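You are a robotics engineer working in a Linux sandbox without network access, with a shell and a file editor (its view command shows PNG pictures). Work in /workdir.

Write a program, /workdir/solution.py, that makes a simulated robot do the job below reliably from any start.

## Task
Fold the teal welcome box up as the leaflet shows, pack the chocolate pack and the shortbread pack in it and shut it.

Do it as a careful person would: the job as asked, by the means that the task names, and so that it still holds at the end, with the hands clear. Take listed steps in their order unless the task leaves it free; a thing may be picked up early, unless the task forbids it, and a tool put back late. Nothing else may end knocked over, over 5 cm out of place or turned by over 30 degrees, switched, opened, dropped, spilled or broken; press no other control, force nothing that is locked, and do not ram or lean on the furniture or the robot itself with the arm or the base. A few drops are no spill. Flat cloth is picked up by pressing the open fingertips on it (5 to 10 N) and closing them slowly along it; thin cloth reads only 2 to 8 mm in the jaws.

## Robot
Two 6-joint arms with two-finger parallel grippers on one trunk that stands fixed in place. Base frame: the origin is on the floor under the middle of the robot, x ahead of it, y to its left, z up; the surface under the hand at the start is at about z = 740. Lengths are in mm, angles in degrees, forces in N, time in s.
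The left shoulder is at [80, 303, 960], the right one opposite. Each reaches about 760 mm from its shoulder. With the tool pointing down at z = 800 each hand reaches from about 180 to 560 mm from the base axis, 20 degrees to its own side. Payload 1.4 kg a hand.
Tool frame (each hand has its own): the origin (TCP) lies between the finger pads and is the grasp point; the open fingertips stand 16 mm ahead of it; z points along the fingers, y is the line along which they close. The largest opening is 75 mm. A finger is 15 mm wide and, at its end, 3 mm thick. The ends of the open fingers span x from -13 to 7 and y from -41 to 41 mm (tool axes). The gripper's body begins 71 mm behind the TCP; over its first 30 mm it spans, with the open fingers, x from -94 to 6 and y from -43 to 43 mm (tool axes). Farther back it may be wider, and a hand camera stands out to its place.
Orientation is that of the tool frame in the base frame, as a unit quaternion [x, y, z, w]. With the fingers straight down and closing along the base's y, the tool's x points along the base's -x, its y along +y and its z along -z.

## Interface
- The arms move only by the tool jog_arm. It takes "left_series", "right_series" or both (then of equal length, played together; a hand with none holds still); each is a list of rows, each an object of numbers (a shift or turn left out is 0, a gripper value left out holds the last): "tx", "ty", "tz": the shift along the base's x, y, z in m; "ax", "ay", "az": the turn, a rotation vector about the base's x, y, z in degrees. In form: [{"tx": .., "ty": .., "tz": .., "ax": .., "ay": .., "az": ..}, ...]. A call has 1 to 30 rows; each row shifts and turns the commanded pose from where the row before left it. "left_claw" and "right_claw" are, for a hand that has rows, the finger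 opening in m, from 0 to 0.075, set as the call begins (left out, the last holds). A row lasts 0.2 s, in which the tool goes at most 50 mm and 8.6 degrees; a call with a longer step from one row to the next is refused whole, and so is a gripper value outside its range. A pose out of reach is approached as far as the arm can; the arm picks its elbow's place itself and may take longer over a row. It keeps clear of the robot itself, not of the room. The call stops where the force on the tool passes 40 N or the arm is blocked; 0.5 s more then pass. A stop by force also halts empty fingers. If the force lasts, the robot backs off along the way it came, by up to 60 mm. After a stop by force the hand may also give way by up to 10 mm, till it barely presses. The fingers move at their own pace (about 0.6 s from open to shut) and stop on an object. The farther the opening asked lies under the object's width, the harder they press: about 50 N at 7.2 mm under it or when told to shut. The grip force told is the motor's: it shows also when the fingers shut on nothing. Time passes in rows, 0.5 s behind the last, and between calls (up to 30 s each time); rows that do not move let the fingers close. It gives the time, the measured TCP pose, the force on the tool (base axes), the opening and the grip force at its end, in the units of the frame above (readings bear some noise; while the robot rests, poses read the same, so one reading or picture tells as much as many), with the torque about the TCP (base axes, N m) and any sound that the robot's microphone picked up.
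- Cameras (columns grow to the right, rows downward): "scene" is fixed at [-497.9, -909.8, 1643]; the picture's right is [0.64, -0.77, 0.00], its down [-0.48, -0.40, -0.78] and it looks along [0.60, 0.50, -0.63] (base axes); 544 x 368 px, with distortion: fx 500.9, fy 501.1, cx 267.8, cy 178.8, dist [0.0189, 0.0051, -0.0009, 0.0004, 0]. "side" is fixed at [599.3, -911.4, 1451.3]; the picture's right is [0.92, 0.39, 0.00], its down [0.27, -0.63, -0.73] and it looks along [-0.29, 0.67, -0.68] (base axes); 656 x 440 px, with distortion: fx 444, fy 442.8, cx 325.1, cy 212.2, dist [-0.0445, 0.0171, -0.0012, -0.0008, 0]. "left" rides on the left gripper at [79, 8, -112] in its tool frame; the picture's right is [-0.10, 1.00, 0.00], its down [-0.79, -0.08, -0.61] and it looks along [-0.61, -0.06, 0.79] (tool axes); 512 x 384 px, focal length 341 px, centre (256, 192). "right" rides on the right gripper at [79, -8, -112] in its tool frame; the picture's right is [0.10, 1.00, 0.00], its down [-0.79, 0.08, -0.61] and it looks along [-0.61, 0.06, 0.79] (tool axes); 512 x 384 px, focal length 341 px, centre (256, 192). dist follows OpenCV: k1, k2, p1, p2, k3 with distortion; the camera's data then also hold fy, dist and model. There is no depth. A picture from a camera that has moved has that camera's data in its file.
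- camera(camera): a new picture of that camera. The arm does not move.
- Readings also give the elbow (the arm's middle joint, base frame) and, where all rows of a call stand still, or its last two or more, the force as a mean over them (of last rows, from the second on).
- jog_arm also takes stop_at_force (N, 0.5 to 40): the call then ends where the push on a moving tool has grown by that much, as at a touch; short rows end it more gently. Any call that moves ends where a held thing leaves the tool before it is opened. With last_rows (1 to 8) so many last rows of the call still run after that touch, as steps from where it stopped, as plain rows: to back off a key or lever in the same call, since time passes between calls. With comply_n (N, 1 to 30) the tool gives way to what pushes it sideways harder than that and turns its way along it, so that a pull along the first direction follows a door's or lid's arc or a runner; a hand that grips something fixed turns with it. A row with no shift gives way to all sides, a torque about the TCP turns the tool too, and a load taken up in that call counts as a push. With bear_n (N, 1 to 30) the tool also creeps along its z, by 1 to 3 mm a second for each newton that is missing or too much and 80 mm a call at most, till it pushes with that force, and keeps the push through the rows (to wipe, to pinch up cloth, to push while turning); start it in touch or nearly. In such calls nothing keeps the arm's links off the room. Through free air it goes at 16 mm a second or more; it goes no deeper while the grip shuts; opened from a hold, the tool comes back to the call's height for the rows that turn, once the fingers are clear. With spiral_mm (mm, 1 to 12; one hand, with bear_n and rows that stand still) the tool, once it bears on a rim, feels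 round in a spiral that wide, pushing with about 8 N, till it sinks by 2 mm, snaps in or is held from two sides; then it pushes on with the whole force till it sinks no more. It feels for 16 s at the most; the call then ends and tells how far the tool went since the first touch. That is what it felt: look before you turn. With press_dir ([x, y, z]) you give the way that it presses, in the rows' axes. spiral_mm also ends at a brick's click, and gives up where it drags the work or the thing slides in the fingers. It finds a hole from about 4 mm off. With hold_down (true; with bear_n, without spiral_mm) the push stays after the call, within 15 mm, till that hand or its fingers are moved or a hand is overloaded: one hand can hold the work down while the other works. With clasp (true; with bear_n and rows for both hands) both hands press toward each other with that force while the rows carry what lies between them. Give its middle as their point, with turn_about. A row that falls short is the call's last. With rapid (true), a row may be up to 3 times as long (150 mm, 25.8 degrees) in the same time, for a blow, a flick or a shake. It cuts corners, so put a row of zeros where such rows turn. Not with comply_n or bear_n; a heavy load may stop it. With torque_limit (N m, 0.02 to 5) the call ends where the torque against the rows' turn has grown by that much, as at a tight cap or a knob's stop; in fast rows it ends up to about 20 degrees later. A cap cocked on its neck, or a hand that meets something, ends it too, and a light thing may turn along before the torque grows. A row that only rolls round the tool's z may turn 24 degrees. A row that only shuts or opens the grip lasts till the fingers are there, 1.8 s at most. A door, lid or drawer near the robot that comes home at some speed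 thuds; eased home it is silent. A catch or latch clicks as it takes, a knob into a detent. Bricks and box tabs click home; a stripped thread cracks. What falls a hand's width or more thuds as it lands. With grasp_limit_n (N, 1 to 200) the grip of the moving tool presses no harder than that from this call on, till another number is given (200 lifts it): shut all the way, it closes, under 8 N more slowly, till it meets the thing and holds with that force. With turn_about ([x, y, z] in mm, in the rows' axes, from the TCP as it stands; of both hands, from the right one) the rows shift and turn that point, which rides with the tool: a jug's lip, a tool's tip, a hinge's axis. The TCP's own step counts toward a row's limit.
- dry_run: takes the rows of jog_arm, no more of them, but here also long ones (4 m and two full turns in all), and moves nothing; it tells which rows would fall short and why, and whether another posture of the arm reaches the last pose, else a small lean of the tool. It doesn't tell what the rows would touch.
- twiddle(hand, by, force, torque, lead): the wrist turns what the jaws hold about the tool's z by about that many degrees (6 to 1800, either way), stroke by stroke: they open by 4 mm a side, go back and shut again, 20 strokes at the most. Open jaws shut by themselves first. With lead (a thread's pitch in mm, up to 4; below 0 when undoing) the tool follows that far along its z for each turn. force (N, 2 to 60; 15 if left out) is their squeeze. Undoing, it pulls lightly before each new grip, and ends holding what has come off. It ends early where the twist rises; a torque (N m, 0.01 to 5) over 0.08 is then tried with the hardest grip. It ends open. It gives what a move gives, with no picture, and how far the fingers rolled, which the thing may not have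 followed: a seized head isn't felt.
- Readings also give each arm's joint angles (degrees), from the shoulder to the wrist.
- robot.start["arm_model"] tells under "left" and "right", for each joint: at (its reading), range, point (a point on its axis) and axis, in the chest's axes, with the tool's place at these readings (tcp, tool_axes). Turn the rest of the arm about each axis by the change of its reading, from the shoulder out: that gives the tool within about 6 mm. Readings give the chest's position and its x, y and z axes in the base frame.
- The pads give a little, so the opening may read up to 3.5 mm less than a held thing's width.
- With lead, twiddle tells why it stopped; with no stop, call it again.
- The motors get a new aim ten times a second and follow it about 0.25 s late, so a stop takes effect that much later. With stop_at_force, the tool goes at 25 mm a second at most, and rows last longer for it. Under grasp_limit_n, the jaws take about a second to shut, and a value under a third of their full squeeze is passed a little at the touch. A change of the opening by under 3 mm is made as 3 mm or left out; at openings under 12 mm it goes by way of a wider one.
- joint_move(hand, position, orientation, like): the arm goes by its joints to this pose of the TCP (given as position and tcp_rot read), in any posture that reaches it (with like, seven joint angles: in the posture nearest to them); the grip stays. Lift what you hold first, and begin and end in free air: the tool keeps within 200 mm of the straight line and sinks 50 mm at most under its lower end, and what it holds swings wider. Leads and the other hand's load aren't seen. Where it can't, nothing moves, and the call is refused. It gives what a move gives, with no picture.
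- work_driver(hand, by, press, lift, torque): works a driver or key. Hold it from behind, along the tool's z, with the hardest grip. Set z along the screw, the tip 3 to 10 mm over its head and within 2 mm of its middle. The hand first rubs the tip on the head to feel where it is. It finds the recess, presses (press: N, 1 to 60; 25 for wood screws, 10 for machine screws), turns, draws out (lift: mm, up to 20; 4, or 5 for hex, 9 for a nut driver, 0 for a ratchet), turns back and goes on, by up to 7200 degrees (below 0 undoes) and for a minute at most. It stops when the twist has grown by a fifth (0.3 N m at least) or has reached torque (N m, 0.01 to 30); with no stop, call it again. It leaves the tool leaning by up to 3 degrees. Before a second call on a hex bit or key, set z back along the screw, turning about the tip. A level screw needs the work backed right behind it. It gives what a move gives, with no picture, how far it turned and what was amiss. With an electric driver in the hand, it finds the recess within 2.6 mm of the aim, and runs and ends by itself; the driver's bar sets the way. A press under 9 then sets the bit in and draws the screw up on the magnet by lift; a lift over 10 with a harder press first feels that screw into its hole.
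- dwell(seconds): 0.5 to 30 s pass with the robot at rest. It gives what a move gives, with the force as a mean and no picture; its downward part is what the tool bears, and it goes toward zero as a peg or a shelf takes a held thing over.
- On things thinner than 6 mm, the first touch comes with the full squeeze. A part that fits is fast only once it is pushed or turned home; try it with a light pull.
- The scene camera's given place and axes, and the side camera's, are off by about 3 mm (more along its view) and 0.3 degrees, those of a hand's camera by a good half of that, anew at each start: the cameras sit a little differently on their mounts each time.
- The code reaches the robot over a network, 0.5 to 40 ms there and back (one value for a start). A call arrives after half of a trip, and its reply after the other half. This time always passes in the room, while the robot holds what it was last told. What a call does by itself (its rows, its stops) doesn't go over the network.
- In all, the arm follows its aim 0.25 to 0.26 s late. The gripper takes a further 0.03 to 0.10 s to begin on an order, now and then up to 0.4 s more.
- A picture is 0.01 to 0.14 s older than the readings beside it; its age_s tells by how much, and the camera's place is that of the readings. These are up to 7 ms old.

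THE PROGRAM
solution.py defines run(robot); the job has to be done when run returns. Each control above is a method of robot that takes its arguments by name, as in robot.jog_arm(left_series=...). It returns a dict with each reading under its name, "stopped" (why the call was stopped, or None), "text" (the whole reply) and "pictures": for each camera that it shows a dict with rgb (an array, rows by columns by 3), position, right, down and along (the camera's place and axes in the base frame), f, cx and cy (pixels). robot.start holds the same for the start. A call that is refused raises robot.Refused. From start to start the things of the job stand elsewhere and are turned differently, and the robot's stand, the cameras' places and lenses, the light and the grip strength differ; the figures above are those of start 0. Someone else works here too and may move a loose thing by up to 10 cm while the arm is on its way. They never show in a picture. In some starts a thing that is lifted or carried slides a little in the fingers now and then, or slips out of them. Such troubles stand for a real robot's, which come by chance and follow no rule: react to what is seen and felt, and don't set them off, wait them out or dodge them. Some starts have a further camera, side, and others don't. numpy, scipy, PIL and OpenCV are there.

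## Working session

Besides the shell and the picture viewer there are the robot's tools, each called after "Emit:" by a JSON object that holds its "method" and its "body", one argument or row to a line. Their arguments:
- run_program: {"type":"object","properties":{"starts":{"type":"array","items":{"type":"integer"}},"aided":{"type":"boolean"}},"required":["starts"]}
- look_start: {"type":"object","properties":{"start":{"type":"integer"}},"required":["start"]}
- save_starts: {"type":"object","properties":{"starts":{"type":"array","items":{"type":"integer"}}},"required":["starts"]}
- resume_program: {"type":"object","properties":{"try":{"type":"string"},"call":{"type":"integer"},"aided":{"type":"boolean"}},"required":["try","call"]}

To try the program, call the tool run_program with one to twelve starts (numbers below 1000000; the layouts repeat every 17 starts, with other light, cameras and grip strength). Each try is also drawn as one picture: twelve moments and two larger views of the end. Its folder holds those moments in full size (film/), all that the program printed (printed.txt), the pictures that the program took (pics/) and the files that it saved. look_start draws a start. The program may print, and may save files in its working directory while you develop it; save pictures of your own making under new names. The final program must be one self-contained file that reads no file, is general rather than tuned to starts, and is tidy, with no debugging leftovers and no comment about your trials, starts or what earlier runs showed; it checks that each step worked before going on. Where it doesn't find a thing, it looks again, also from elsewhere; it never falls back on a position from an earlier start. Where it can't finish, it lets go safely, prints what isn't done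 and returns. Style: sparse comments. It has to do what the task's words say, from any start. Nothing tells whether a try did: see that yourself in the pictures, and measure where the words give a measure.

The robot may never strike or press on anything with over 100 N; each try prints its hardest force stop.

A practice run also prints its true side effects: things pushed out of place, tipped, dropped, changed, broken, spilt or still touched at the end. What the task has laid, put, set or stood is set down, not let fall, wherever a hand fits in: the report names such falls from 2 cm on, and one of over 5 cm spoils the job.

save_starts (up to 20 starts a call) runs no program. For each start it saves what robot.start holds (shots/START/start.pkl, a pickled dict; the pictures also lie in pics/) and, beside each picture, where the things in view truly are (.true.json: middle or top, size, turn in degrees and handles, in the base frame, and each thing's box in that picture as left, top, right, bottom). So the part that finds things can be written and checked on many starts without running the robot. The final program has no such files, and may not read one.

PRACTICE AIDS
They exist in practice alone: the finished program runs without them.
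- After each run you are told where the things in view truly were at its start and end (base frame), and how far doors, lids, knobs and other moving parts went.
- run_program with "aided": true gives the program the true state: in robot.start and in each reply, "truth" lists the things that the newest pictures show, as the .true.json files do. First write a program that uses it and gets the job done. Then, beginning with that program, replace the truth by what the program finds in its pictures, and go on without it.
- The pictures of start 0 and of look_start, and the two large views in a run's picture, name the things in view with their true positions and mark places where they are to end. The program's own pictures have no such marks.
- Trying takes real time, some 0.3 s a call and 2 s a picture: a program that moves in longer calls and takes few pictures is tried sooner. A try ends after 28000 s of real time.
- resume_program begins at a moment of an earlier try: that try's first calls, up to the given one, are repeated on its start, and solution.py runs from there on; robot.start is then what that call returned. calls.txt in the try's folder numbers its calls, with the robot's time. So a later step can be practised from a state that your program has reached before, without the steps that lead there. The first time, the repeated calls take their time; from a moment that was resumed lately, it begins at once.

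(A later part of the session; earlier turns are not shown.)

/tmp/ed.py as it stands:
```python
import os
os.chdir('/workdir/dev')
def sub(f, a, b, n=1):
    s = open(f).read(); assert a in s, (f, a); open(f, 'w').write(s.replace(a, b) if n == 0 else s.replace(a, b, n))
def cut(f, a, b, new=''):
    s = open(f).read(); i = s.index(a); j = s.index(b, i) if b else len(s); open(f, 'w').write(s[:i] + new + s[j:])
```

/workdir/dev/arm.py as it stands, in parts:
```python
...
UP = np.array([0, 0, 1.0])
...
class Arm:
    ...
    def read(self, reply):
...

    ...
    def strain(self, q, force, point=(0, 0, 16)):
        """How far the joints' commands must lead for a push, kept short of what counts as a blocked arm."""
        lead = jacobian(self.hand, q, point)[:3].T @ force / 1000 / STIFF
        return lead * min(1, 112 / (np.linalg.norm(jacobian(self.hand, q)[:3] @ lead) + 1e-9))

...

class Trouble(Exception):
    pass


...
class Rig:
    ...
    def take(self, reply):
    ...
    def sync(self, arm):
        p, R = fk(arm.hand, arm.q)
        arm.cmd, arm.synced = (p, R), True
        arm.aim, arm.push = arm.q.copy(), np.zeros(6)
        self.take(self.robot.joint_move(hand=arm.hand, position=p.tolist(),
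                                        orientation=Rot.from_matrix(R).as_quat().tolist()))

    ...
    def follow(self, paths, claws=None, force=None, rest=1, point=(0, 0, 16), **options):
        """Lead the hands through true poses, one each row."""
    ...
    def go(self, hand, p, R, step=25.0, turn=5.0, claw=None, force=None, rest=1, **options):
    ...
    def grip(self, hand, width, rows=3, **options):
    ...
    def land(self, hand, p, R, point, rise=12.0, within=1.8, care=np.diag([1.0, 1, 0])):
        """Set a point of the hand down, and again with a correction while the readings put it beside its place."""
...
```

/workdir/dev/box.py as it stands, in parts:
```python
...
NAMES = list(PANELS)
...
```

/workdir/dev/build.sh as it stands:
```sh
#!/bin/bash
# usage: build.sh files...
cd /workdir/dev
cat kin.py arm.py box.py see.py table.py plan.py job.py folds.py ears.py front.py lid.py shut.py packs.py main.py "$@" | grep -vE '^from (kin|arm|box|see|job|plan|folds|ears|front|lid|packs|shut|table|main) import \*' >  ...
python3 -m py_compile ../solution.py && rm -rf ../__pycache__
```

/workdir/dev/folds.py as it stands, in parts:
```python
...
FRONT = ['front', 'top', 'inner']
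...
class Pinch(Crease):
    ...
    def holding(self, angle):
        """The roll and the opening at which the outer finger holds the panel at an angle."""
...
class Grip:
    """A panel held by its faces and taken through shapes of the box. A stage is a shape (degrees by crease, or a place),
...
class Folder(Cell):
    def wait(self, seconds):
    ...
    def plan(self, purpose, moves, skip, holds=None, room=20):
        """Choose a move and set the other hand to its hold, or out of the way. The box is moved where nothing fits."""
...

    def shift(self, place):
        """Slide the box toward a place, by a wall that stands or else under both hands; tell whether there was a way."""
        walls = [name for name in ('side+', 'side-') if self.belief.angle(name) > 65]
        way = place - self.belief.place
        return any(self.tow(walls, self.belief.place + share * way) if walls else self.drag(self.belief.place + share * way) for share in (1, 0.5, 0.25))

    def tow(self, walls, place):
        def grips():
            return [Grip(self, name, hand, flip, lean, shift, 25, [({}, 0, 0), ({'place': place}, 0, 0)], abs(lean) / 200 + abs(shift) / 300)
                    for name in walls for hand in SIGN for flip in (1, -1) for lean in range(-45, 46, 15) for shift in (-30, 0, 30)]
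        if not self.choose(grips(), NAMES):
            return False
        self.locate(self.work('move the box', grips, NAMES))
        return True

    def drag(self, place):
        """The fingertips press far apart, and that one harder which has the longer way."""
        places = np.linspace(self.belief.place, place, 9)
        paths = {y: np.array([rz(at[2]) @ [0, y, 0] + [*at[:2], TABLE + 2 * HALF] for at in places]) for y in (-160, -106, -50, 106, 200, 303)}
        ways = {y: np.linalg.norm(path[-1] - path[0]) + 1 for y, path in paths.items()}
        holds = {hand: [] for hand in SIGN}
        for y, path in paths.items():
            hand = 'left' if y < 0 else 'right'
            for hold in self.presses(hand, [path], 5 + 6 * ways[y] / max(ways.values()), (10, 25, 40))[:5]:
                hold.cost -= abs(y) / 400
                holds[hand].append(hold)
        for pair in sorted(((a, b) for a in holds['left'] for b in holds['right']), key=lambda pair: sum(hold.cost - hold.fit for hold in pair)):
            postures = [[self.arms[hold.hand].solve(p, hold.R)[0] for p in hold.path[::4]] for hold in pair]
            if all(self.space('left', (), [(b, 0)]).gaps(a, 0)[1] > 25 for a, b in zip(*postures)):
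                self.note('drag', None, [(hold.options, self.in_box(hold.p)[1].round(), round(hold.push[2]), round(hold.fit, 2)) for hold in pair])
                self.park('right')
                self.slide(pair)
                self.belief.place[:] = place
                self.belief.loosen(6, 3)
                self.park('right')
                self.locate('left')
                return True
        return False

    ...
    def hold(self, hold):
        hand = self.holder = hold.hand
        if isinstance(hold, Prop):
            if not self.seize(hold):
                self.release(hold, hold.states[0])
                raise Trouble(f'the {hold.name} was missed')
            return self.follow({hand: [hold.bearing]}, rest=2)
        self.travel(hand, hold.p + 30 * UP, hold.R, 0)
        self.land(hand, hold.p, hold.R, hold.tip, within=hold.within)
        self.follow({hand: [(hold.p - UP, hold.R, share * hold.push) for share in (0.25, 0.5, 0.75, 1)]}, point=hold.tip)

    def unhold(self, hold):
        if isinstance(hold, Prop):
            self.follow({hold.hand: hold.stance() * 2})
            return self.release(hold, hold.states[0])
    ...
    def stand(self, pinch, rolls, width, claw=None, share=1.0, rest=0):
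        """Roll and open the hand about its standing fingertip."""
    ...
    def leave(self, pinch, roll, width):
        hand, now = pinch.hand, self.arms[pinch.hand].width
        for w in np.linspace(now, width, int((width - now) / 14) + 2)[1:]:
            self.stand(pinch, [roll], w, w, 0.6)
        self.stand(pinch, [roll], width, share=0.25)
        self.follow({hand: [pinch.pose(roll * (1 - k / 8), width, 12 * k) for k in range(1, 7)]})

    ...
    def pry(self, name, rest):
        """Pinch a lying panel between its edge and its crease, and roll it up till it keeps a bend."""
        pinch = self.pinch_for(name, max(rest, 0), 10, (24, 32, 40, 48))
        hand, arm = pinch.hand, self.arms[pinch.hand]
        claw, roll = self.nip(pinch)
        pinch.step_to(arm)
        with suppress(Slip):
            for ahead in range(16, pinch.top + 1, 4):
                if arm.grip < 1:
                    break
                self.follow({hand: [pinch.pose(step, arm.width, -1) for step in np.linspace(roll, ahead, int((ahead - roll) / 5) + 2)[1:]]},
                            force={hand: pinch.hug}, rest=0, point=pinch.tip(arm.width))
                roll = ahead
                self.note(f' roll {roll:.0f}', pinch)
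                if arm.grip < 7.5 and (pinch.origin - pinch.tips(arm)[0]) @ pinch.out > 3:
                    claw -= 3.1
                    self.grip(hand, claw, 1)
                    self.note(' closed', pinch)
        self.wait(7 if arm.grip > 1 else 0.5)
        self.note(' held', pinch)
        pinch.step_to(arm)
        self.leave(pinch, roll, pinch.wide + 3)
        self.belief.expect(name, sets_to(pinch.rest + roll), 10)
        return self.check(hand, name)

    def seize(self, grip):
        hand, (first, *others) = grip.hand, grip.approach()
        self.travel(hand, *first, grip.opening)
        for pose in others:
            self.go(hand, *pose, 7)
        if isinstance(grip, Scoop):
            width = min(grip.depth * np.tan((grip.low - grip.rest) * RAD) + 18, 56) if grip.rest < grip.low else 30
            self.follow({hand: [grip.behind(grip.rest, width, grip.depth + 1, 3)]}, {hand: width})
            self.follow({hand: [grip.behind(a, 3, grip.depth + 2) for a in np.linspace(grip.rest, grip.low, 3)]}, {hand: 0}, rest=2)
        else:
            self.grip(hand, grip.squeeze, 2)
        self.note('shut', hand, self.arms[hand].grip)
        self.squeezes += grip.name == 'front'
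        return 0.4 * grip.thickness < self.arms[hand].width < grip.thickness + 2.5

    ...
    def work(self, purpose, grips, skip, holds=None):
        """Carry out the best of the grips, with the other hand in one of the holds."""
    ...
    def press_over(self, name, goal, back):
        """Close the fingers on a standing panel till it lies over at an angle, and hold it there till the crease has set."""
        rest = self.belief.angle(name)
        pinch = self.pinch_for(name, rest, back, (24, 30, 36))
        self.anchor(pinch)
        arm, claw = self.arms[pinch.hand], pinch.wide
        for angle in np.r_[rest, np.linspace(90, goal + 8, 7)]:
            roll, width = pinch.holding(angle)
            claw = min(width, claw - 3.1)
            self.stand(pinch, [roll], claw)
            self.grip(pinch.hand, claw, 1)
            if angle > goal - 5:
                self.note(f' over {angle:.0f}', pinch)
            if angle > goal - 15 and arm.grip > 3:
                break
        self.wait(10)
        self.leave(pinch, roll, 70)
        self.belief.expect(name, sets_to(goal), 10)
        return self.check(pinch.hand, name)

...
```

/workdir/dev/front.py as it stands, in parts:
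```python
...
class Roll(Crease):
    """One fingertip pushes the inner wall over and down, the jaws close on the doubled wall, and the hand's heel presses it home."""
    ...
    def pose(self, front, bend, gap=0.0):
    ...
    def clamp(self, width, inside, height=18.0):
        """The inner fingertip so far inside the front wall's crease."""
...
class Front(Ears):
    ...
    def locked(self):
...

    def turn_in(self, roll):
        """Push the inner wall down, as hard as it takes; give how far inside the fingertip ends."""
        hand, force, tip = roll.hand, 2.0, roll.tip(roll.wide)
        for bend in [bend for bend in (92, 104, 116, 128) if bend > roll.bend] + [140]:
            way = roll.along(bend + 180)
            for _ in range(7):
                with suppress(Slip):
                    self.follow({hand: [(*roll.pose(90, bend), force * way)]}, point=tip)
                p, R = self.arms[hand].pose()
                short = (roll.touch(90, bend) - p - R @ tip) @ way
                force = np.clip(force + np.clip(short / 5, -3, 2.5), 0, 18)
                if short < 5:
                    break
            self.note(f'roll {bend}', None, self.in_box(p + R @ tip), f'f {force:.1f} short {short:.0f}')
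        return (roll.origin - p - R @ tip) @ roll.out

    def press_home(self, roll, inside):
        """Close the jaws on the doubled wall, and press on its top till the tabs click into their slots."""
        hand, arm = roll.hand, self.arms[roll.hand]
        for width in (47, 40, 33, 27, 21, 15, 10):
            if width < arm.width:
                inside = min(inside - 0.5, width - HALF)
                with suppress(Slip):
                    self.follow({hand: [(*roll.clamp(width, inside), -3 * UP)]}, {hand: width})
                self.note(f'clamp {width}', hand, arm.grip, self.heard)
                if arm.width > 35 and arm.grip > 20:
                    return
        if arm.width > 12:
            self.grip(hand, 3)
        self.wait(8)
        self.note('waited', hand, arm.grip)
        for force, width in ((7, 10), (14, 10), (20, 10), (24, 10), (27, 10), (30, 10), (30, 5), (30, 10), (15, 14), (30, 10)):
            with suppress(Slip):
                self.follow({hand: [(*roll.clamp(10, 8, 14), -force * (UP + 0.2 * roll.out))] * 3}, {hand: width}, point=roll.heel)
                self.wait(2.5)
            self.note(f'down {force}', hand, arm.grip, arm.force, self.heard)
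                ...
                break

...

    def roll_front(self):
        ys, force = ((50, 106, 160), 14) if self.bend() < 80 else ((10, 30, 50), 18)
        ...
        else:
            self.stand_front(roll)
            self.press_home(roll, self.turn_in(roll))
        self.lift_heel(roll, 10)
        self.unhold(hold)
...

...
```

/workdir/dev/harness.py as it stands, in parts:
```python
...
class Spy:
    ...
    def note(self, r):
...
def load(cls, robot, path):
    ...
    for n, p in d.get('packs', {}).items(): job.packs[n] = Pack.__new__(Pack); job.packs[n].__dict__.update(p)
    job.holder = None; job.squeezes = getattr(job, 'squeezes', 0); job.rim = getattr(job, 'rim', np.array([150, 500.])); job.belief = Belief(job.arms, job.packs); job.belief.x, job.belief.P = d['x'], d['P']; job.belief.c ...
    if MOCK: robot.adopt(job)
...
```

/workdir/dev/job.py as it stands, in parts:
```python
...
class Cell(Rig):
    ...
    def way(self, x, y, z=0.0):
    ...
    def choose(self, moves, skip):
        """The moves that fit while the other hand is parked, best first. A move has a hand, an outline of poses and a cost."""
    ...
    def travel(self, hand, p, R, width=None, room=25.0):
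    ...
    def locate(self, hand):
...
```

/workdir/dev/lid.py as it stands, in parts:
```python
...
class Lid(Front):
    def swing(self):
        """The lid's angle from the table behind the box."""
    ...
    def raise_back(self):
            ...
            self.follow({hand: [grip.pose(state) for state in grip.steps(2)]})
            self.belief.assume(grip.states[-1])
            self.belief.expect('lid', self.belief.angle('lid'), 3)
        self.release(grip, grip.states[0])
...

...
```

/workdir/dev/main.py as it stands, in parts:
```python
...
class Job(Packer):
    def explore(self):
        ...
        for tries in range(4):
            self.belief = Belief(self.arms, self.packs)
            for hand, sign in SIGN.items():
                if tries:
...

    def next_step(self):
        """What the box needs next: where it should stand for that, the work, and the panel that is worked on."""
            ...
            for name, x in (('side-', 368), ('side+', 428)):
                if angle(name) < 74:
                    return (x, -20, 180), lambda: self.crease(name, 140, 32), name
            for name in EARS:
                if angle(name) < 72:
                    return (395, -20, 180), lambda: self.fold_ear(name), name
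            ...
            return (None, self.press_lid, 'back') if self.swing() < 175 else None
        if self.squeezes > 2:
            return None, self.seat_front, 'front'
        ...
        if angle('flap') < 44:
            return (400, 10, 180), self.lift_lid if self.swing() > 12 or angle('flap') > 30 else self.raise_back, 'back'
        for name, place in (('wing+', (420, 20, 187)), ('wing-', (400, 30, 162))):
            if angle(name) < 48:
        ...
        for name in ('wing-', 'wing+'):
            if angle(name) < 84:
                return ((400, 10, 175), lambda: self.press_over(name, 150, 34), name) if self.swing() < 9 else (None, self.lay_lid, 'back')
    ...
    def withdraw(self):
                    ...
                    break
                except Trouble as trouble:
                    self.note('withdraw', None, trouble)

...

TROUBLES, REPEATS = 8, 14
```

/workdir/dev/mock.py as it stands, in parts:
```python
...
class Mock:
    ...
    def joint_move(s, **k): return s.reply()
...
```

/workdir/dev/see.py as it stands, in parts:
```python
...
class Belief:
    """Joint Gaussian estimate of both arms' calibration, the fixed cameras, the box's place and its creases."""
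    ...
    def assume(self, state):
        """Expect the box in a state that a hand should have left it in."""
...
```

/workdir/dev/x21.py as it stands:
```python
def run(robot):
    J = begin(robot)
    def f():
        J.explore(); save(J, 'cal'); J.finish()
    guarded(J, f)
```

```bash
cd /workdir/dev; cat > /tmp/e1.py <<'E'
exec(open('/tmp/ed.py').read())
sub('arm.py', 'min(1, 112 /', 'min(1, 102 /')
sub('arm.py', """        self.take(self.robot.joint_move(hand=arm.hand, position=p.tolist(),
                                        orientation=Rot.from_matrix(R).as_quat().tolist()))""",
"""        with suppress(self.robot.Refused):
            self.take(self.robot.joint_move(hand=arm.hand, position=p.tolist(), orientation=Rot.from_matrix(R).as_quat().tolist()))""")
sub('arm.py', "class Trouble(Exception):", '''def ramp(a, b, step):
    """Values from a (left out) to b, at most step apart."""
    return np.linspace(a, b, int(abs(b - a) / step) + 2)[1:]


class Trouble(Exception):''')
# slow rolls
sub('folds.py', "for step in np.linspace(roll, ahead, int((ahead - roll) / 5) + 2)[1:]]},\n                            force", "for step in ramp(roll, ahead, 2.5)]},\n                            force")
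sub('folds.py', "for w in np.linspace(now, width, int((width - now) / 14) + 2)[1:]:", "for w in ramp(now, width, 14):")
sub('folds.py', """        arm, claw = self.arms[pinch.hand], pinch.wide
        for angle in np.r_[rest, np.linspace(90, goal + 8, 7)]:
            roll, width = pinch.holding(angle)
            claw = min(width, claw - 3.1)
            self.stand(pinch, [roll], claw)
""", """        arm, claw, roll = self.arms[pinch.hand], pinch.wide, 2
        for angle in np.r_[rest, np.linspace(90, goal + 8, 7)]:
            before, (roll, width) = roll, pinch.holding(angle)
            claw = min(width, claw - 3.1)
            self.stand(pinch, ramp(before, roll, 3), claw)
""")
sub('folds.py', """        for pose in others:
            self.go(hand, *pose, 7)
""", """        for pose, step in zip(others, (7, 4)):
            self.go(hand, *pose, step)
""")
# towing
cut('folds.py', '    def shift(self, place):', '    def drag(self, place):', '''    def shift(self, place):
        """Slide the box toward a place, by a wall that stands or else under both hands; tell whether there was a way."""
        walls = [name for name in ('side+', 'side-') if self.belief.angle(name) > 65]
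        goals = [self.belief.place + share * (place - self.belief.place) for share in (1, 0.5, 0.25)]
        flat = max(self.belief.angle(name) for name in FRONT + ['back', 'flap']) < 12
        return any(self.tow(walls, goal, 0.25) or flat and self.drag(goal) for goal in goals) or any(self.tow(walls, goal, 0) for goal in goals)

    def tow(self, walls, place, least):
        def grips():
            return [grip for grip in self.choose([
                Grip(self, name, hand, flip, lean, shift, 25, [({}, 0, 0), ({'place': place}, 0, 0)], abs(lean) / 200 + abs(shift) / 300)
                for name in walls for hand in SIGN for flip in (1, -1) for lean in range(-45, 46, 15) for shift in (-30, 0, 30)], NAMES) if grip.fit > least]
        if not grips():
            return False
        self.locate(self.work('move the box', grips, NAMES))
        return True

''')
sub('folds.py', """        self.land(hand, hold.p, hold.R, hold.tip, within=hold.within)
        self.follow({hand: [(hold.p - UP, hold.R, share * hold.push) for share in (0.25, 0.5, 0.75, 1)]}, point=hold.tip)
""", """        self.land(hand, hold.p, hold.R, hold.tip, within=hold.within)
        self.bear(hold)

    def bear(self, hold):
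        self.follow({hold.hand: [(hold.p - UP, hold.R, share * hold.push) for share in (0.25, 0.5, 0.75, 1)]}, point=hold.tip)
""")
# front
sub('front.py', "    def turn_in(self, roll):", "    def turn_in(self, roll, hold):")
sub('front.py', """                with suppress(Slip):
                    self.follow({hand: [(*roll.pose(90, bend), force * way)]}, point=tip)
""", """                try:
                    self.follow({hand: [(*roll.pose(90, bend), force * way)]}, point=tip)
                except Slip:
                    self.bear(hold)
""")
sub('front.py', "self.turn_in(roll))", "self.turn_in(roll, hold))")
cut('front.py', "        for force, width in ((7, 10)", "    def roll_front(self):", '''        for force, width in [(7, 5), (14, 10), (20, 10), (25, 10), (30, 10)] + [(30, 5), (30, 10), (30, 5), (30, 10), (15, 14), (30, 10)] * 2:
            self.heel(roll, [force] * 3, width)
            if self.locked():
                self.heel(roll, [force] * 3, 22)
                return self.heel(roll, ramp(force, 30, 4), 34)

    def heel(self, roll, forces, width):
        """Press on the wall's top with the heel of the hand, the fingers on either side of the wall."""
        with suppress(Slip):
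            self.follow({roll.hand: [(*roll.clamp(34, 20, 14), -force * (UP + 0.2 * roll.out)) for force in forces]}, {roll.hand: width}, point=roll.heel)
            self.wait(2.5)
        self.note(f'down {forces[-1]:.0f}', roll.hand, self.arms[roll.hand].grip, self.arms[roll.hand].force, self.heard)

    def straddle(self, roll):
        self.travel(roll.hand, *roll.clamp(34, 20, 85), 34)
        self.go(roll.hand, *roll.clamp(34, 20, 24), 8)

    def lift_heel(self, roll):
        with suppress(Slip):
            self.follow({roll.hand: [(*roll.clamp(34, 20), -force * UP) for force in (16, 8, 0)]}, point=roll.heel)
        with suppress(Slip):
            self.grip(roll.hand, max(36, self.arms[roll.hand].width + 12))
        self.go(roll.hand, *roll.clamp(34, 20, 125), 12)
        self.squeezes = 0

    def seat_front(self):
        """Press the inner wall back down: each grip on the doubled wall works its tabs a little out of their slots."""
        roll, _ = self.plan('press the inner wall down', lambda: [Roll(self, 30, shift) for shift in (45, 55, 62)], NAMES)
        self.straddle(roll)
        self.heel(roll, (4, 8), 34)
        if self.arms[roll.hand].pose()[0][2] > roll.clamp(34, 20, 30)[0][2]:
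            raise Trouble('the front wall has come undone')
        self.heel(roll, (12, 16, 20), 34)
        self.heel(roll, (24, 27, 30, 30), 34)
        self.lift_heel(roll)
        self.note('off', roll.hand)
        self.locate(roll.hand)

''')
sub('front.py', "self.lift_heel(roll, 10)", "self.lift_heel(roll)")
sub('lid.py', """            self.belief.assume(grip.states[-1])
""", """            self.squeezes += 2
            self.belief.assume(grip.states[-1])
""")
sub('job.py', "        self.belief = Belief(self.arms, self.packs)\n", "        self.belief, self.creased = Belief(self.arms, self.packs), set()\n")
sub('main.py', "    def next_step(self):", '''    def keeps(self, name, least, slack):
        """Whether a crease has taken enough of a set; once it has, some springing back is let pass."""
        if self.belief.angle(name) >= least:
            self.creased.add(name)
        return self.belief.angle(name) >= least - slack * (name in self.creased)

    def next_step(self):''')
sub('main.py', "                if angle(name) < 74:\n                    return (x, -20, 180)", "                if not self.keeps(name, 74, 14):\n                    return (x, -30, 180)")
sub('main.py', "if angle(name) < 72:", "if not self.keeps(name, 72, 10):")
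sub('main.py', "if angle(name) < 84:", "if not self.keeps(name, 84, 5):")
sub('main.py', "if self.squeezes > 2:", "if self.squeezes > 3:")
sub('main.py', """            return (400, 10, 180), self.lift_lid if self.swing() > 12 or angle('flap') > 30 else self.raise_back, 'back'
""", """            if self.swing() > 12 or angle('flap') > 30:
                return (400, 10, 180), self.lift_lid, 'back'
            return (None, self.seat_front, 'front') if self.squeezes else ((400, 10, 180), self.raise_back, 'back')
""")
sub('main.py', "except Trouble as trouble:", "except (Trouble, self.robot.Refused) as trouble:", 0)
sub('main.py', "TROUBLES, REPEATS = 8, 14", "TROUBLES, REPEATS = 12, 16")
sub('harness.py', "job.holder = None;", "job.holder = None; job.creased = getattr(job, 'creased', set());")
E
python3 /tmp/e1.py; grep -n "def clamp" -A4 front.py; grep -n "def bear" folds.py; ./build.sh harness.py xb.py x21.py; (python3 mock.py 2 & python3 mock.py 8; wait) 2>&1 | tail; grep -E "TROUBLE|drag|move the box|END|Error|arranged|inner wall down" /tmp/mock2/log.txt /tmp/mock8/log.txt | cut -c1-220
```

```text
33:    def clamp(self, width, inside, height=18.0):
34-        """The inner fingertip so far inside the front wall's crease."""
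35-        return self.origin - inside * self.out + height * UP - self.R @ self.tip(width), self.R
36-
37-    def outline(self, shared=False):
356:    def bear(self, hold):
399:        def bear(load=1.0):
8 mock calls 587 sim 948 real 102
2 mock calls 598 sim 969 real 103
/tmp/mock2/log.txt:38 drag  [(('left', 0, 25, 180), np.float64(-163.0), -11, 1), (('right', 60, 10, 180), np.float64(302.0), -9, 1)] 
/tmp/mock2/log.txt:94 move the box  ('right', 1, -45, 0, {'place': array([428. , -30. ,   3.1])}) None 1 
/tmp/mock2/log.txt:142 move the box  ('left', 1, 0, 0, {'place': array([395. , -20. ,   3.1])}) None 1 
/tmp/mock2/log.txt:268 move the box  ('left', 1, 0, 0, {'place': array([385. ,   0. ,   3.5])}) None 1 
/tmp/mock2/log.txt:333 move the box  ('left', 1, 0, 0, {'place': array([400. ,  10. ,   3.1])}) None 1 
/tmp/mock2/log.txt:372 press the inner wall down  (30, 55) None 0.27 
/tmp/mock2/log.txt:384 move the box  ('left', 1, 0, 0, {'place': array([420. ,  20. ,   3.3])}) None 1 
/tmp/mock2/log.txt:407 move the box  ('left', 1, 0, 0, {'place': array([400. ,  30. ,   2.8])}) None 1 
/tmp/mock2/log.txt:443 move the box  ('left', 1, 0, 0, {'place': array([400. ,  10. ,   3.1])}) None 1 
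/tmp/mock2/log.txt:521 press the inner wall down  (30, 55) None 0.1 
/tmp/mock2/log.txt:563 move the box  ('right', -1, 0, 0, {'place': array([400. ,  10. ,   3.3])}) None 0.62 
/tmp/mock8/log.txt:30 drag  [(('left', 60, 10, 180), np.float64(-156.0), -6, 1), (('right', 0, 10, 270), np.float64(307.0), -11, 1)] 
/tmp/mock8/log.txt:86 move the box  ('right', 1, -45, 0, {'place': array([428. , -30. ,  -3.1])}) None 1 
/tmp/mock8/log.txt:134 move the box  ('left', 1, 0, 0, {'place': array([395. , -20. ,  -3.1])}) None 1 
/tmp/mock8/log.txt:260 move the box  ('left', 1, 0, 0, {'place': array([385. ,   0. ,  -2.8])}) None 1 
/tmp/mock8/log.txt:325 move the box  ('left', 1, 0, 0, {'place': array([400. ,  10. ,  -3.1])}) None 1 
/tmp/mock8/log.txt:364 press the inner wall down  (30, 55) None 0.27 
/tmp/mock8/log.txt:376 move the box  ('left', 1, 0, 0, {'place': array([420.,  20.,  -3.])}) None 1 
/tmp/mock8/log.txt:399 move the box  ('left', 1, 0, 0, {'place': array([400. ,  30. ,  -3.5])}) None 1 
/tmp/mock8/log.txt:435 move the box  ('left', 1, 0, 0, {'place': array([400. ,  10. ,  -3.2])}) None 1 
/tmp/mock8/log.txt:513 press the inner wall down  (30, 55) None 0.1 
/tmp/mock8/log.txt:555 move the box  ('left', -1, 30, 0, {'place': array([400.,  10.,  -3.])}) None 0.68 
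```

```bash
cd /workdir/dev; cat > /tmp/e2.py <<'E'
exec(open('/tmp/ed.py').read())
sub('front.py', """        roll, _ = self.plan('press the inner wall down'""", """        self.squeezes = 0
        roll, _ = self.plan('press the inner wall down'""")
sub('front.py', """        self.go(roll.hand, *roll.clamp(34, 20, 125), 12)
        self.squeezes = 0
""", """        self.go(roll.hand, *roll.clamp(34, 20, 125), 12)
""")
sub('front.py', """        if self.locked():
            for name in FRONT + [""", """        if self.locked():
            self.squeezes = 0
            for name in FRONT + [""")
E
python3 /tmp/e2.py; ./build.sh harness.py xb.py x21.py
```

```text
(no output)
```

Emit:
{"method": "run_program", "body": {
  "starts": [1700,1702,1703,1704,1705,1723,1725,1726,1732,1718],
  "aided": true
}}

```text
start 1700: the program ran to its end; ended at 2069 s after 1008 calls; force stops 1, the hardest at 40 N; side effects: none; picture: runs/092_start1700/film.png
truly, at the start (base frame, mm): teal welcome box middle [335.0, -311.0, 741.0], turned 161.0 degrees; chocolate pack middle [460.0, -28.0, 749.0], turned -41.0 degrees; teal welcome box inside top [334.0, -313.0, 743.0], turned 161.0 degrees; shortbread pack middle [263.0, 21.0, 750.0], turned -44.0 degrees; teal welcome box back wall middle [299.0, -411.0, 741.0], turned to -0.0 degrees (shut 90.0, open 0.0); teal welcome box left back ear middle [409.0, -449.0, 741.0], turned to 0.0 degrees (shut 90.0, open 0.0); teal welcome box lid middle [266.0, -507.0, 741.0], turned to 0.0 degrees (shut 90.0, open 0.0); teal welcome box left lid wing middle [365.0, -545.0, 741.0], turned to 0.0 degrees (shut 90.0, open 0.0); teal welcome box left side middle [444.0, -350.0, 741.0], turned to 0.0 degrees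 (shut 90.0, open 0.0); teal welcome box right back ear middle [190.0, -372.0, 741.0], turned to 0.0 degrees (shut 90.0, open 0.0); teal welcome box right lid wing middle [165.0, -474.0, 741.0], turned to 0.0 degrees (shut 90.0, open 0.0); teal welcome box lid flap middle [234.0, -598.0, 741.0], turned to 0.0 degrees (shut 90.0, open 0.0); teal welcome box right side middle [225.0, -273.0, 741.0], turned to 0.0 degrees (shut 90.0, open 0.0); teal welcome box front wall middle [370.0, -211.0, 741.0], turned to -0.0 degrees (shut 90.0, open 0.0); teal welcome box left front ear middle [480.0, -248.0, 741.0], turned to -0.0 degrees (shut 90.0, open 0.0); teal welcome box wall top middle [379.0, -185.0, 741.0], turned to -0.0 degrees (shut 90.0, open 0.0)
truly, at the end (base frame, mm): teal welcome box middle [399.0, -2.0, 741.0], turned -171.0 degrees; chocolate pack middle [434.0, 3.0, 752.0], turned -82.0 degrees; teal welcome box inside top [399.0, -4.0, 743.0], turned -171.0 degrees; shortbread pack middle [361.0, -8.0, 753.0], turned -82.0 degrees; teal welcome box right back ear middle [347.0, -89.0, 766.0], turned to 89.8 degrees (shut 90.0, open 0.0); teal welcome box right lid wing middle [313.0, -20.0, 768.0], turned to 87.9 degrees (shut 90.0, open 0.0); teal welcome box right side middle [308.0, -16.0, 766.0], turned to 89.6 degrees (shut 90.0, open 0.0); teal welcome box back wall middle [411.0, -84.0, 766.0], turned to 87.8 degrees (shut 90.0, open 0.0); teal welcome box lid middle [400.0, -9.0, 787.0], turned to 94.6 degrees (shut 90.0, open 0.0); teal welcome box left back ear middle [474.0, -70.0, 766.0], turned to 89.8 degrees (shut 90.0, open 0.0); teal welcome box right front ear middle [326.0, 66.0, 766.0], turned to 89.6 degrees (shut 90.0, open 0.0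); teal welcome box wall top middle [387.0, 75.0, 791.0], turned to 88.0 degrees (shut 90.0, open 0.0); teal welcome box lid flap middle [388.0, 67.0, 764.0], turned to 85.1 degrees (shut 90.0, open 0.0); teal welcome box inner wall middle [388.0, 72.0, 767.0], turned to 91.2 degrees (shut 90.0, open 0.0); teal welcome box front wall middle [387.0, 79.0, 766.0], turned to 89.4 degrees (shut 90.0, open 0.0); teal welcome box left lid wing middle [486.0, 6.0, 768.0], turned to 90.1 degrees (shut 90.0, open 0.0)
truly, parts that move: teal welcome box back wall turns from 90 (shut) to 0 (open) degrees: -0 at the start, -2.1 to 90.5 on the way, 87.8 at the end; teal welcome box left back ear turns from 90 (shut) to 0 (open) degrees: 0 at the start, -6.1 to 142.2 on the way, 89.8 at the end; teal welcome box lid turns from 90 (shut) to 0 (open) degrees: 0 at the start, -9 to 94.6 on the way, 94.6 at the end; teal welcome box left lid wing turns from 90 (shut) to 0 (open) degrees: 0 at the start, 0 to 153.8 on the way, 90.1 at the end; teal welcome box left side turns from 90 (shut) to 0 (open) degrees: 0 at the start, 0 to 138.6 on the way, 89.6 at the end; teal welcome box right back ear turns from 90 (shut) to 0 (open) degrees: 0 at the start, -1.3 to 141.7 on the way, 89.8 at the end; teal welcome box right lid wing turns from 90 (shut) to 0 (open) degrees: 0 at the start, 0 to 142.7 on the way, 87.9 at the end; teal welcome box lid flap turns from 90 (shut) to 0 (open) degrees: 0 at the start, -1.9 to 109.2 on the way, 85.1 at the end

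start 1702: the program ran to its end; ended at 1926 s after 925 calls; force stops 0; side effects: none; picture: runs/092_start1702/film.png
truly, at the start (base frame, mm): teal welcome box middle [427.0, -183.0, 741.0], turned 157.0 degrees; chocolate pack middle [610.0, 145.0, 749.0], turned 57.0 degrees; teal welcome box inside top [426.0, -185.0, 743.0], turned 157.0 degrees; shortbread pack middle [475.0, 169.0, 750.0], turned -95.0 degrees; teal welcome box right side middle [320.0, -137.0, 741.0], turned to 0.0 degrees (shut 90.0, open 0.0); teal welcome box right back ear middle [278.0, -234.0, 741.0], turned to 0.0 degrees (shut 90.0, open 0.0); teal welcome box back wall middle [385.0, -281.0, 741.0], turned to -0.0 degrees (shut 90.0, open 0.0); teal welcome box right front ear middle [362.0, -38.0, 741.0], turned to -0.0 degrees (shut 90.0, open 0.0); teal welcome box front wall middle [469.0, -85.0, 741.0], turned to -0.0 degrees (shut 90.0, open 0.0); teal welcome box wall top middle [480.0, -60.0, 741.0], turned to -0.0 degrees (shut 90.0, open 0.0); teal welcome box inner wall middle [490.0, -35.0, 741.0], turned to -0.0 degrees (shut 90.0, open 0.0); teal welcome box left side middle [533.0, -229.0, 741.0], turned to 0.0 degrees (shut 90.0, open 0.0); teal welcome box right lid wing middle [246.0, -335.0, 741.0], turned to 0.0 degrees (shut 90.0, open 0.0); teal welcome box left back ear middle [491.0, -326.0, 741.0], turned to 0.0 degrees (shut 90.0, open 0.0); teal welcome box lid middle [345.0, -373.0, 741.0], turned to -0.0 degrees (shut 90.0, open 0.0); teal welcome box left front ear middle [576.0, -130.0, 741.0], turned to -0.0 degrees (shut 90.0, open 0.0)
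truly, at the end (base frame, mm): teal welcome box middle [396.0, 0.0, 741.0], turned -171.0 degrees; chocolate pack middle [429.0, 3.0, 752.0], turned -81.0 degrees; teal welcome box inside top [396.0, -1.0, 743.0], turned -171.0 degrees; shortbread pack middle [357.0, -9.0, 753.0], turned 99.0 degrees; teal welcome box right back ear middle [345.0, -87.0, 766.0], turned to 89.4 degrees (shut 90.0, open 0.0); teal welcome box back wall middle [409.0, -81.0, 766.0], turned to 87.6 degrees (shut 90.0, open 0.0); teal welcome box lid middle [397.0, -7.0, 787.0], turned to 94.9 degrees (shut 90.0, open 0.0); teal welcome box right lid wing middle [310.0, -18.0, 768.0], turned to 87.9 degrees (shut 90.0, open 0.0); teal welcome box right side middle [305.0, -14.0, 766.0], turned to 89.7 degrees (shut 90.0, open 0.0); teal welcome box left back ear middle [471.0, -67.0, 766.0], turned to 89.4 degrees (shut 90.0, open 0.0); teal welcome box left lid wing middle [483.0, 10.0, 768.0], turned to 88.6 degrees (shut 90.0, open 0.0); teal welcome box left side middle [486.0, 15.0, 766.0], turned to 89.8 degrees (shut 90.0, open 0.0); teal welcome box wall top middle [383.0, 78.0, 791.0], turned to 87.9 degrees (shut 90.0, open 0.0); teal welcome box right front ear middle [322.0, 68.0, 766.0], turned to 89.6 degrees (shut 90.0, open 0.0); teal welcome box lid flap middle [384.0, 70.0, 764.0], turned to 84.8 degrees (shut 90.0, open 0.0); teal welcome box inner wall middle [384.0, 74.0, 767.0], turned to 91.2 degrees (shut 90.0, open 0.0)
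truly, parts that move: teal welcome box right side turns from 90 (shut) to 0 (open) degrees: 0 at the start, 0 to 127.2 on the way, 89.7 at the end; teal welcome box right back ear turns from 90 (shut) to 0 (open) degrees: 0 at the start, -0.9 to 133.9 on the way, 89.4 at the end; teal welcome box back wall turns from 90 (shut) to 0 (open) degrees: -0 at the start, -2.2 to 90.5 on the way, 87.6 at the end; teal welcome box right front ear turns from 90 (shut) to 0 (open) degrees: -0 at the start, -0.1 to 141.2 on the way, 89.6 at the end; teal welcome box front wall turns from 90 (shut) to 0 (open) degrees: -0 at the start, -0.3 to 91.4 on the way, 89.4 at the end; teal welcome box wall top turns from 90 (shut) to 0 (open) degrees: -0 at the start, -0.2 to 92.2 on the way, 87.9 at the end; teal welcome box inner wall turns from 90 (shut) to 0 (open) degrees: -0 at the start, -0.1 to 124.5 on the way, 91.2 at the end; teal welcome box left side turns from 90 (shut) to 0 (open) degrees: 0 at the start, 0 to 139.8 on the way, 89.8 at the end

start 1703: the program ran to its end; ended at 3052 s after 1525 calls; force stops 2, the hardest at 40 N; side effects: none; picture: runs/092_start1703/film.png
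truly, at the start (base frame, mm): teal welcome box middle [265.0, -176.0, 741.0], turned 147.0 degrees; chocolate pack middle [357.0, 145.0, 749.0], turned 165.0 degrees; teal welcome box inside top [264.0, -177.0, 743.0], turned 147.0 degrees; shortbread pack middle [207.0, 174.0, 750.0], turned 28.0 degrees; teal welcome box front wall middle [322.0, -86.0, 741.0], turned to -0.0 degrees (shut 90.0, open 0.0); teal welcome box left side middle [363.0, -238.0, 741.0], turned to 0.0 degrees (shut 90.0, open 0.0); teal welcome box wall top middle [337.0, -63.0, 741.0], turned to -0.0 degrees (shut 90.0, open 0.0); teal welcome box left front ear middle [420.0, -148.0, 741.0], turned to -0.0 degrees (shut 90.0, open 0.0); teal welcome box back wall middle [207.0, -266.0, 741.0], turned to -0.0 degrees (shut 90.0, open 0.0); teal welcome box inner wall middle [352.0, -40.0, 741.0], turned to -0.0 degrees (shut 90.0, open 0.0); teal welcome box right side middle [167.0, -113.0, 741.0], turned to 0.0 degrees (shut 90.0, open 0.0); teal welcome box right front ear middle [225.0, -23.0, 741.0], turned to -0.0 degrees (shut 90.0, open 0.0); teal welcome box left back ear middle [305.0, -327.0, 741.0], turned to 0.0 degrees (shut 90.0, open 0.0); teal welcome box lid middle [153.0, -351.0, 741.0], turned to -0.0 degrees (shut 90.0, open 0.0); teal welcome box left lid wing middle [241.0, -410.0, 741.0], turned to 0.0 degrees (shut 90.0, open 0.0); leaflet middle [622.0, -258.0, 873.0], turned -88.0 degrees
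truly, at the end (base frame, mm): teal welcome box middle [403.0, -6.0, 741.0], turned -170.0 degrees; chocolate pack middle [439.0, -4.0, 752.0], turned 100.0 degrees; teal welcome box inside top [403.0, -8.0, 743.0], turned -170.0 degrees; shortbread pack middle [367.0, -16.0, 753.0], turned -80.0 degrees; teal welcome box lid middle [404.0, -13.0, 787.0], turned to 94.9 degrees (shut 90.0, open 0.0); teal welcome box back wall middle [418.0, -87.0, 766.0], turned to 87.6 degrees (shut 90.0, open 0.0); teal welcome box left back ear middle [480.0, -72.0, 766.0], turned to 89.7 degrees (shut 90.0, open 0.0); teal welcome box right back ear middle [354.0, -95.0, 766.0], turned to 89.7 degrees (shut 90.0, open 0.0); teal welcome box left lid wing middle [490.0, 5.0, 768.0], turned to 87.9 degrees (shut 90.0, open 0.0); teal welcome box left side middle [493.0, 10.0, 766.0], turned to 89.7 degrees (shut 90.0, open 0.0); teal welcome box right lid wing middle [317.0, -26.0, 768.0], turned to 87.9 degrees (shut 90.0, open 0.0); teal welcome box wall top middle [389.0, 71.0, 790.0], turned to 90.7 degrees (shut 90.0, open 0.0); teal welcome box right side middle [313.0, -22.0, 766.0], turned to 89.7 degrees (shut 90.0, open 0.0); teal welcome box lid flap middle [390.0, 64.0, 764.0], turned to 83.4 degrees (shut 90.0, open 0.0); teal welcome box inner wall middle [389.0, 68.0, 766.0], turned to 89.7 degrees (shut 90.0, open 0.0); teal welcome box front wall middle [388.0, 75.0, 766.0], turned to 89.5 degrees (shut 90.0, open 0.0)
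truly, parts that move: teal welcome box front wall turns from 90 (shut) to 0 (open) degrees: -0 at the start, -1.3 to 93.3 on the way, 89.5 at the end; teal welcome box left side turns from 90 (shut) to 0 (open) degrees: 0 at the start, 0 to 126.9 on the way, 89.7 at the end; teal welcome box wall top turns from 90 (shut) to 0 (open) degrees: -0 at the start, -0.1 to 90.9 on the way, 90.7 at the end; teal welcome box left front ear turns from 90 (shut) to 0 (open) degrees: -0 at the start, -0 to 132.5 on the way, 89.6 at the end; teal welcome box back wall turns from 90 (shut) to 0 (open) degrees: -0 at the start, -1.9 to 90.5 on the way, 87.6 at the end; teal welcome box inner wall turns from 90 (shut) to 0 (open) degrees: -0 at the start, -0 to 129.2 on the way, 89.7 at the end; teal welcome box right side turns from 90 (shut) to 0 (open) degrees: 0 at the start, 0 to 128.3 on the way, 89.7 at the end; teal welcome box right front ear turns from 90 (shut) to 0 (open) degrees: -0 at the start, -2.4 to 141.8 on the way, 89.6 at the end

start 1704: the program ran to its end; ended at 1970 s after 985 calls; force stops 1, the hardest at 40 N; side effects: none; picture: runs/092_start1704/film.png
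truly, at the start (base frame, mm): teal welcome box middle [427.0, -196.0, 741.0], turned -169.0 degrees; chocolate pack middle [655.0, 51.0, 749.0], turned -86.0 degrees; teal welcome box inside top [427.0, -198.0, 743.0], turned -169.0 degrees; shortbread pack middle [401.0, 183.0, 750.0], turned -120.0 degrees; teal welcome box right side middle [313.0, -218.0, 741.0], turned to 0.0 degrees (shut 90.0, open 0.0); teal welcome box right front ear middle [293.0, -112.0, 741.0], turned to -0.0 degrees (shut 90.0, open 0.0); teal welcome box right back ear middle [332.0, -322.0, 741.0], turned to 0.0 degrees (shut 90.0, open 0.0); teal welcome box front wall middle [407.0, -92.0, 741.0], turned to -0.0 degrees (shut 90.0, open 0.0); teal welcome box back wall middle [446.0, -301.0, 741.0], turned to -0.0 degrees (shut 90.0, open 0.0); teal welcome box wall top middle [402.0, -65.0, 741.0], turned to -0.0 degrees (shut 90.0, open 0.0); teal welcome box inner wall middle [397.0, -38.0, 741.0], turned to 0.0 degrees (shut 90.0, open 0.0); teal welcome box left side middle [541.0, -175.0, 741.0], turned to 0.0 degrees (shut 90.0, open 0.0); teal welcome box right lid wing middle [361.0, -423.0, 741.0], turned to 0.0 degrees (shut 90.0, open 0.0); teal welcome box left front ear middle [521.0, -70.0, 741.0], turned to -0.0 degrees (shut 90.0, open 0.0); teal welcome box left back ear middle [560.0, -279.0, 741.0], turned to 0.0 degrees (shut 90.0, open 0.0); teal welcome box lid middle [465.0, -400.0, 741.0], turned to 0.0 degrees (shut 90.0, open 0.0)
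truly, at the end (base frame, mm): teal welcome box middle [397.0, 9.0, 741.0], turned -171.0 degrees; chocolate pack middle [434.0, 14.0, 752.0], turned -81.0 degrees; teal welcome box inside top [397.0, 8.0, 743.0], turned -171.0 degrees; shortbread pack middle [361.0, -3.0, 753.0], turned 99.0 degrees; teal welcome box right back ear middle [345.0, -78.0, 766.0], turned to 89.6 degrees (shut 90.0, open 0.0); teal welcome box back wall middle [409.0, -72.0, 766.0], turned to 87.6 degrees (shut 90.0, open 0.0); teal welcome box right lid wing middle [311.0, -9.0, 769.0], turned to 87.9 degrees (shut 90.0, open 0.0); teal welcome box lid middle [398.0, 2.0, 788.0], turned to 94.6 degrees (shut 90.0, open 0.0); teal welcome box right side middle [306.0, -5.0, 766.0], turned to 89.6 degrees (shut 90.0, open 0.0); teal welcome box left back ear middle [472.0, -58.0, 766.0], turned to 89.4 degrees (shut 90.0, open 0.0); teal welcome box right front ear middle [323.0, 77.0, 766.0], turned to 89.6 degrees (shut 90.0, open 0.0); teal welcome box wall top middle [385.0, 87.0, 791.0], turned to 87.6 degrees (shut 90.0, open 0.0); teal welcome box lid flap middle [386.0, 79.0, 765.0], turned to 85.1 degrees (shut 90.0, open 0.0); teal welcome box inner wall middle [385.0, 83.0, 767.0], turned to 91.6 degrees (shut 90.0, open 0.0); teal welcome box left lid wing middle [483.0, 18.0, 769.0], turned to 91.8 degrees (shut 90.0, open 0.0); teal welcome box front wall middle [384.0, 90.0, 766.0], turned to 89.4 degrees (shut 90.0, open 0.0)
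truly, parts that move: teal welcome box right side turns from 90 (shut) to 0 (open) degrees: 0 at the start, 0 to 126.9 on the way, 89.6 at the end; teal welcome box right front ear turns from 90 (shut) to 0 (open) degrees: -0 at the start, -0.7 to 141.6 on the way, 89.6 at the end; teal welcome box right back ear turns from 90 (shut) to 0 (open) degrees: 0 at the start, -0.1 to 143.2 on the way, 89.6 at the end; teal welcome box front wall turns from 90 (shut) to 0 (open) degrees: -0 at the start, -1.3 to 91.6 on the way, 89.4 at the end; teal welcome box back wall turns from 90 (shut) to 0 (open) degrees: -0 at the start, -1.4 to 90.5 on the way, 87.6 at the end; teal welcome box wall top turns from 90 (shut) to 0 (open) degrees: -0 at the start, -0.2 to 91 on the way, 87.6 at the end; teal welcome box inner wall turns from 90 (shut) to 0 (open) degrees: 0 at the start, -0.5 to 124.8 on the way, 91.6 at the end; teal welcome box left side turns from 90 (shut) to 0 (open) degrees: 0 at the start, 0 to 139.4 on the way, 89.6 at the end

start 1705: the program ran to its end; ended at 2171 s after 1134 calls; force stops 0; side effects: none; picture: runs/092_start1705/film.png
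truly, at the start (base frame, mm): teal welcome box middle [496.0, -5.0, 741.0], turned -175.0 degrees; chocolate pack middle [496.0, 297.0, 749.0], turned -41.0 degrees; teal welcome box inside top [496.0, -7.0, 743.0], turned -175.0 degrees; shortbread pack middle [352.0, 258.0, 750.0], turned -127.0 degrees; teal welcome box right front ear middle [372.0, 93.0, 741.0], turned to -0.0 degrees (shut 90.0, open 0.0); teal welcome box inner wall middle [483.0, 156.0, 741.0], turned to 0.0 degrees (shut 90.0, open 0.0); teal welcome box wall top middle [485.0, 129.0, 741.0], turned to -0.0 degrees (shut 90.0, open 0.0); teal welcome box lid flap middle [520.0, -308.0, 741.0], turned to 0.0 degrees (shut 90.0, open 0.0); teal welcome box front wall middle [487.0, 101.0, 741.0], turned to -0.0 degrees (shut 90.0, open 0.0); teal welcome box right lid wing middle [407.0, -223.0, 741.0], turned to 0.0 degrees (shut 90.0, open 0.0); teal welcome box lid middle [512.0, -212.0, 741.0], turned to 0.0 degrees (shut 90.0, open 0.0); teal welcome box right side middle [380.0, -14.0, 741.0], turned to 0.0 degrees (shut 90.0, open 0.0); teal welcome box left front ear middle [603.0, 111.0, 741.0], turned to -0.0 degrees (shut 90.0, open 0.0); teal welcome box right back ear middle [389.0, -120.0, 741.0], turned to 0.0 degrees (shut 90.0, open 0.0); teal welcome box left lid wing middle [618.0, -206.0, 741.0], turned to 0.0 degrees (shut 90.0, open 0.0); teal welcome box back wall middle [504.0, -111.0, 741.0], turned to -0.0 degrees (shut 90.0, open 0.0)
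truly, at the end (base frame, mm): teal welcome box middle [402.0, 4.0, 741.0], turned -171.0 degrees; chocolate pack middle [437.0, 5.0, 752.0], turned -81.0 degrees; teal welcome box inside top [403.0, 2.0, 743.0], turned -171.0 degrees; shortbread pack middle [365.0, -5.0, 753.0], turned 98.0 degrees; teal welcome box right back ear middle [351.0, -83.0, 766.0], turned to 89.6 degrees (shut 90.0, open 0.0); teal welcome box lid middle [403.0, -3.0, 787.0], turned to 94.9 degrees (shut 90.0, open 0.0); teal welcome box back wall middle [415.0, -78.0, 766.0], turned to 87.6 degrees (shut 90.0, open 0.0); teal welcome box right lid wing middle [317.0, -14.0, 768.0], turned to 90.4 degrees (shut 90.0, open 0.0); teal welcome box right side middle [312.0, -10.0, 766.0], turned to 89.7 degrees (shut 90.0, open 0.0); teal welcome box left back ear middle [478.0, -64.0, 766.0], turned to 89.4 degrees (shut 90.0, open 0.0); teal welcome box wall top middle [390.0, 82.0, 791.0], turned to 88.6 degrees (shut 90.0, open 0.0); teal welcome box left lid wing middle [490.0, 13.0, 768.0], turned to 88.6 degrees (shut 90.0, open 0.0); teal welcome box left side middle [493.0, 18.0, 766.0], turned to 89.9 degrees (shut 90.0, open 0.0); teal welcome box lid flap middle [392.0, 74.0, 764.0], turned to 84.0 degrees (shut 90.0, open 0.0); teal welcome box inner wall middle [391.0, 78.0, 767.0], turned to 91.3 degrees (shut 90.0, open 0.0); teal welcome box front wall middle [390.0, 85.0, 766.0], turned to 89.4 degrees (shut 90.0, open 0.0)
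truly, parts that move: teal welcome box right front ear turns from 90 (shut) to 0 (open) degrees: -0 at the start, -0.2 to 140 on the way, 89.6 at the end; teal welcome box inner wall turns from 90 (shut) to 0 (open) degrees: 0 at the start, -1 to 123.5 on the way, 91.3 at the end; teal welcome box wall top turns from 90 (shut) to 0 (open) degrees: -0 at the start, -0.2 to 90.5 on the way, 88.6 at the end; teal welcome box lid flap turns from 90 (shut) to 0 (open) degrees: 0 at the start, -0.6 to 109.4 on the way, 84 at the end; teal welcome box front wall turns from 90 (shut) to 0 (open) degrees: -0 at the start, -2.3 to 91.7 on the way, 89.4 at the end; teal welcome box right lid wing turns from 90 (shut) to 0 (open) degrees: 0 at the start, 0 to 154.5 on the way, 90.4 at the end; teal welcome box lid turns from 90 (shut) to 0 (open) degrees: 0 at the start, -10.2 to 94.9 on the way, 94.9 at the end; teal welcome box right side turns from 90 (shut) to 0 (open) degrees: 0 at the start, 0 to 127.3 on the way, 89.7 at the end

start 1723: the program ran to its end; ended at 1910 s after 927 calls; force stops 0; side effects: none; picture: runs/092_start1723/film.png
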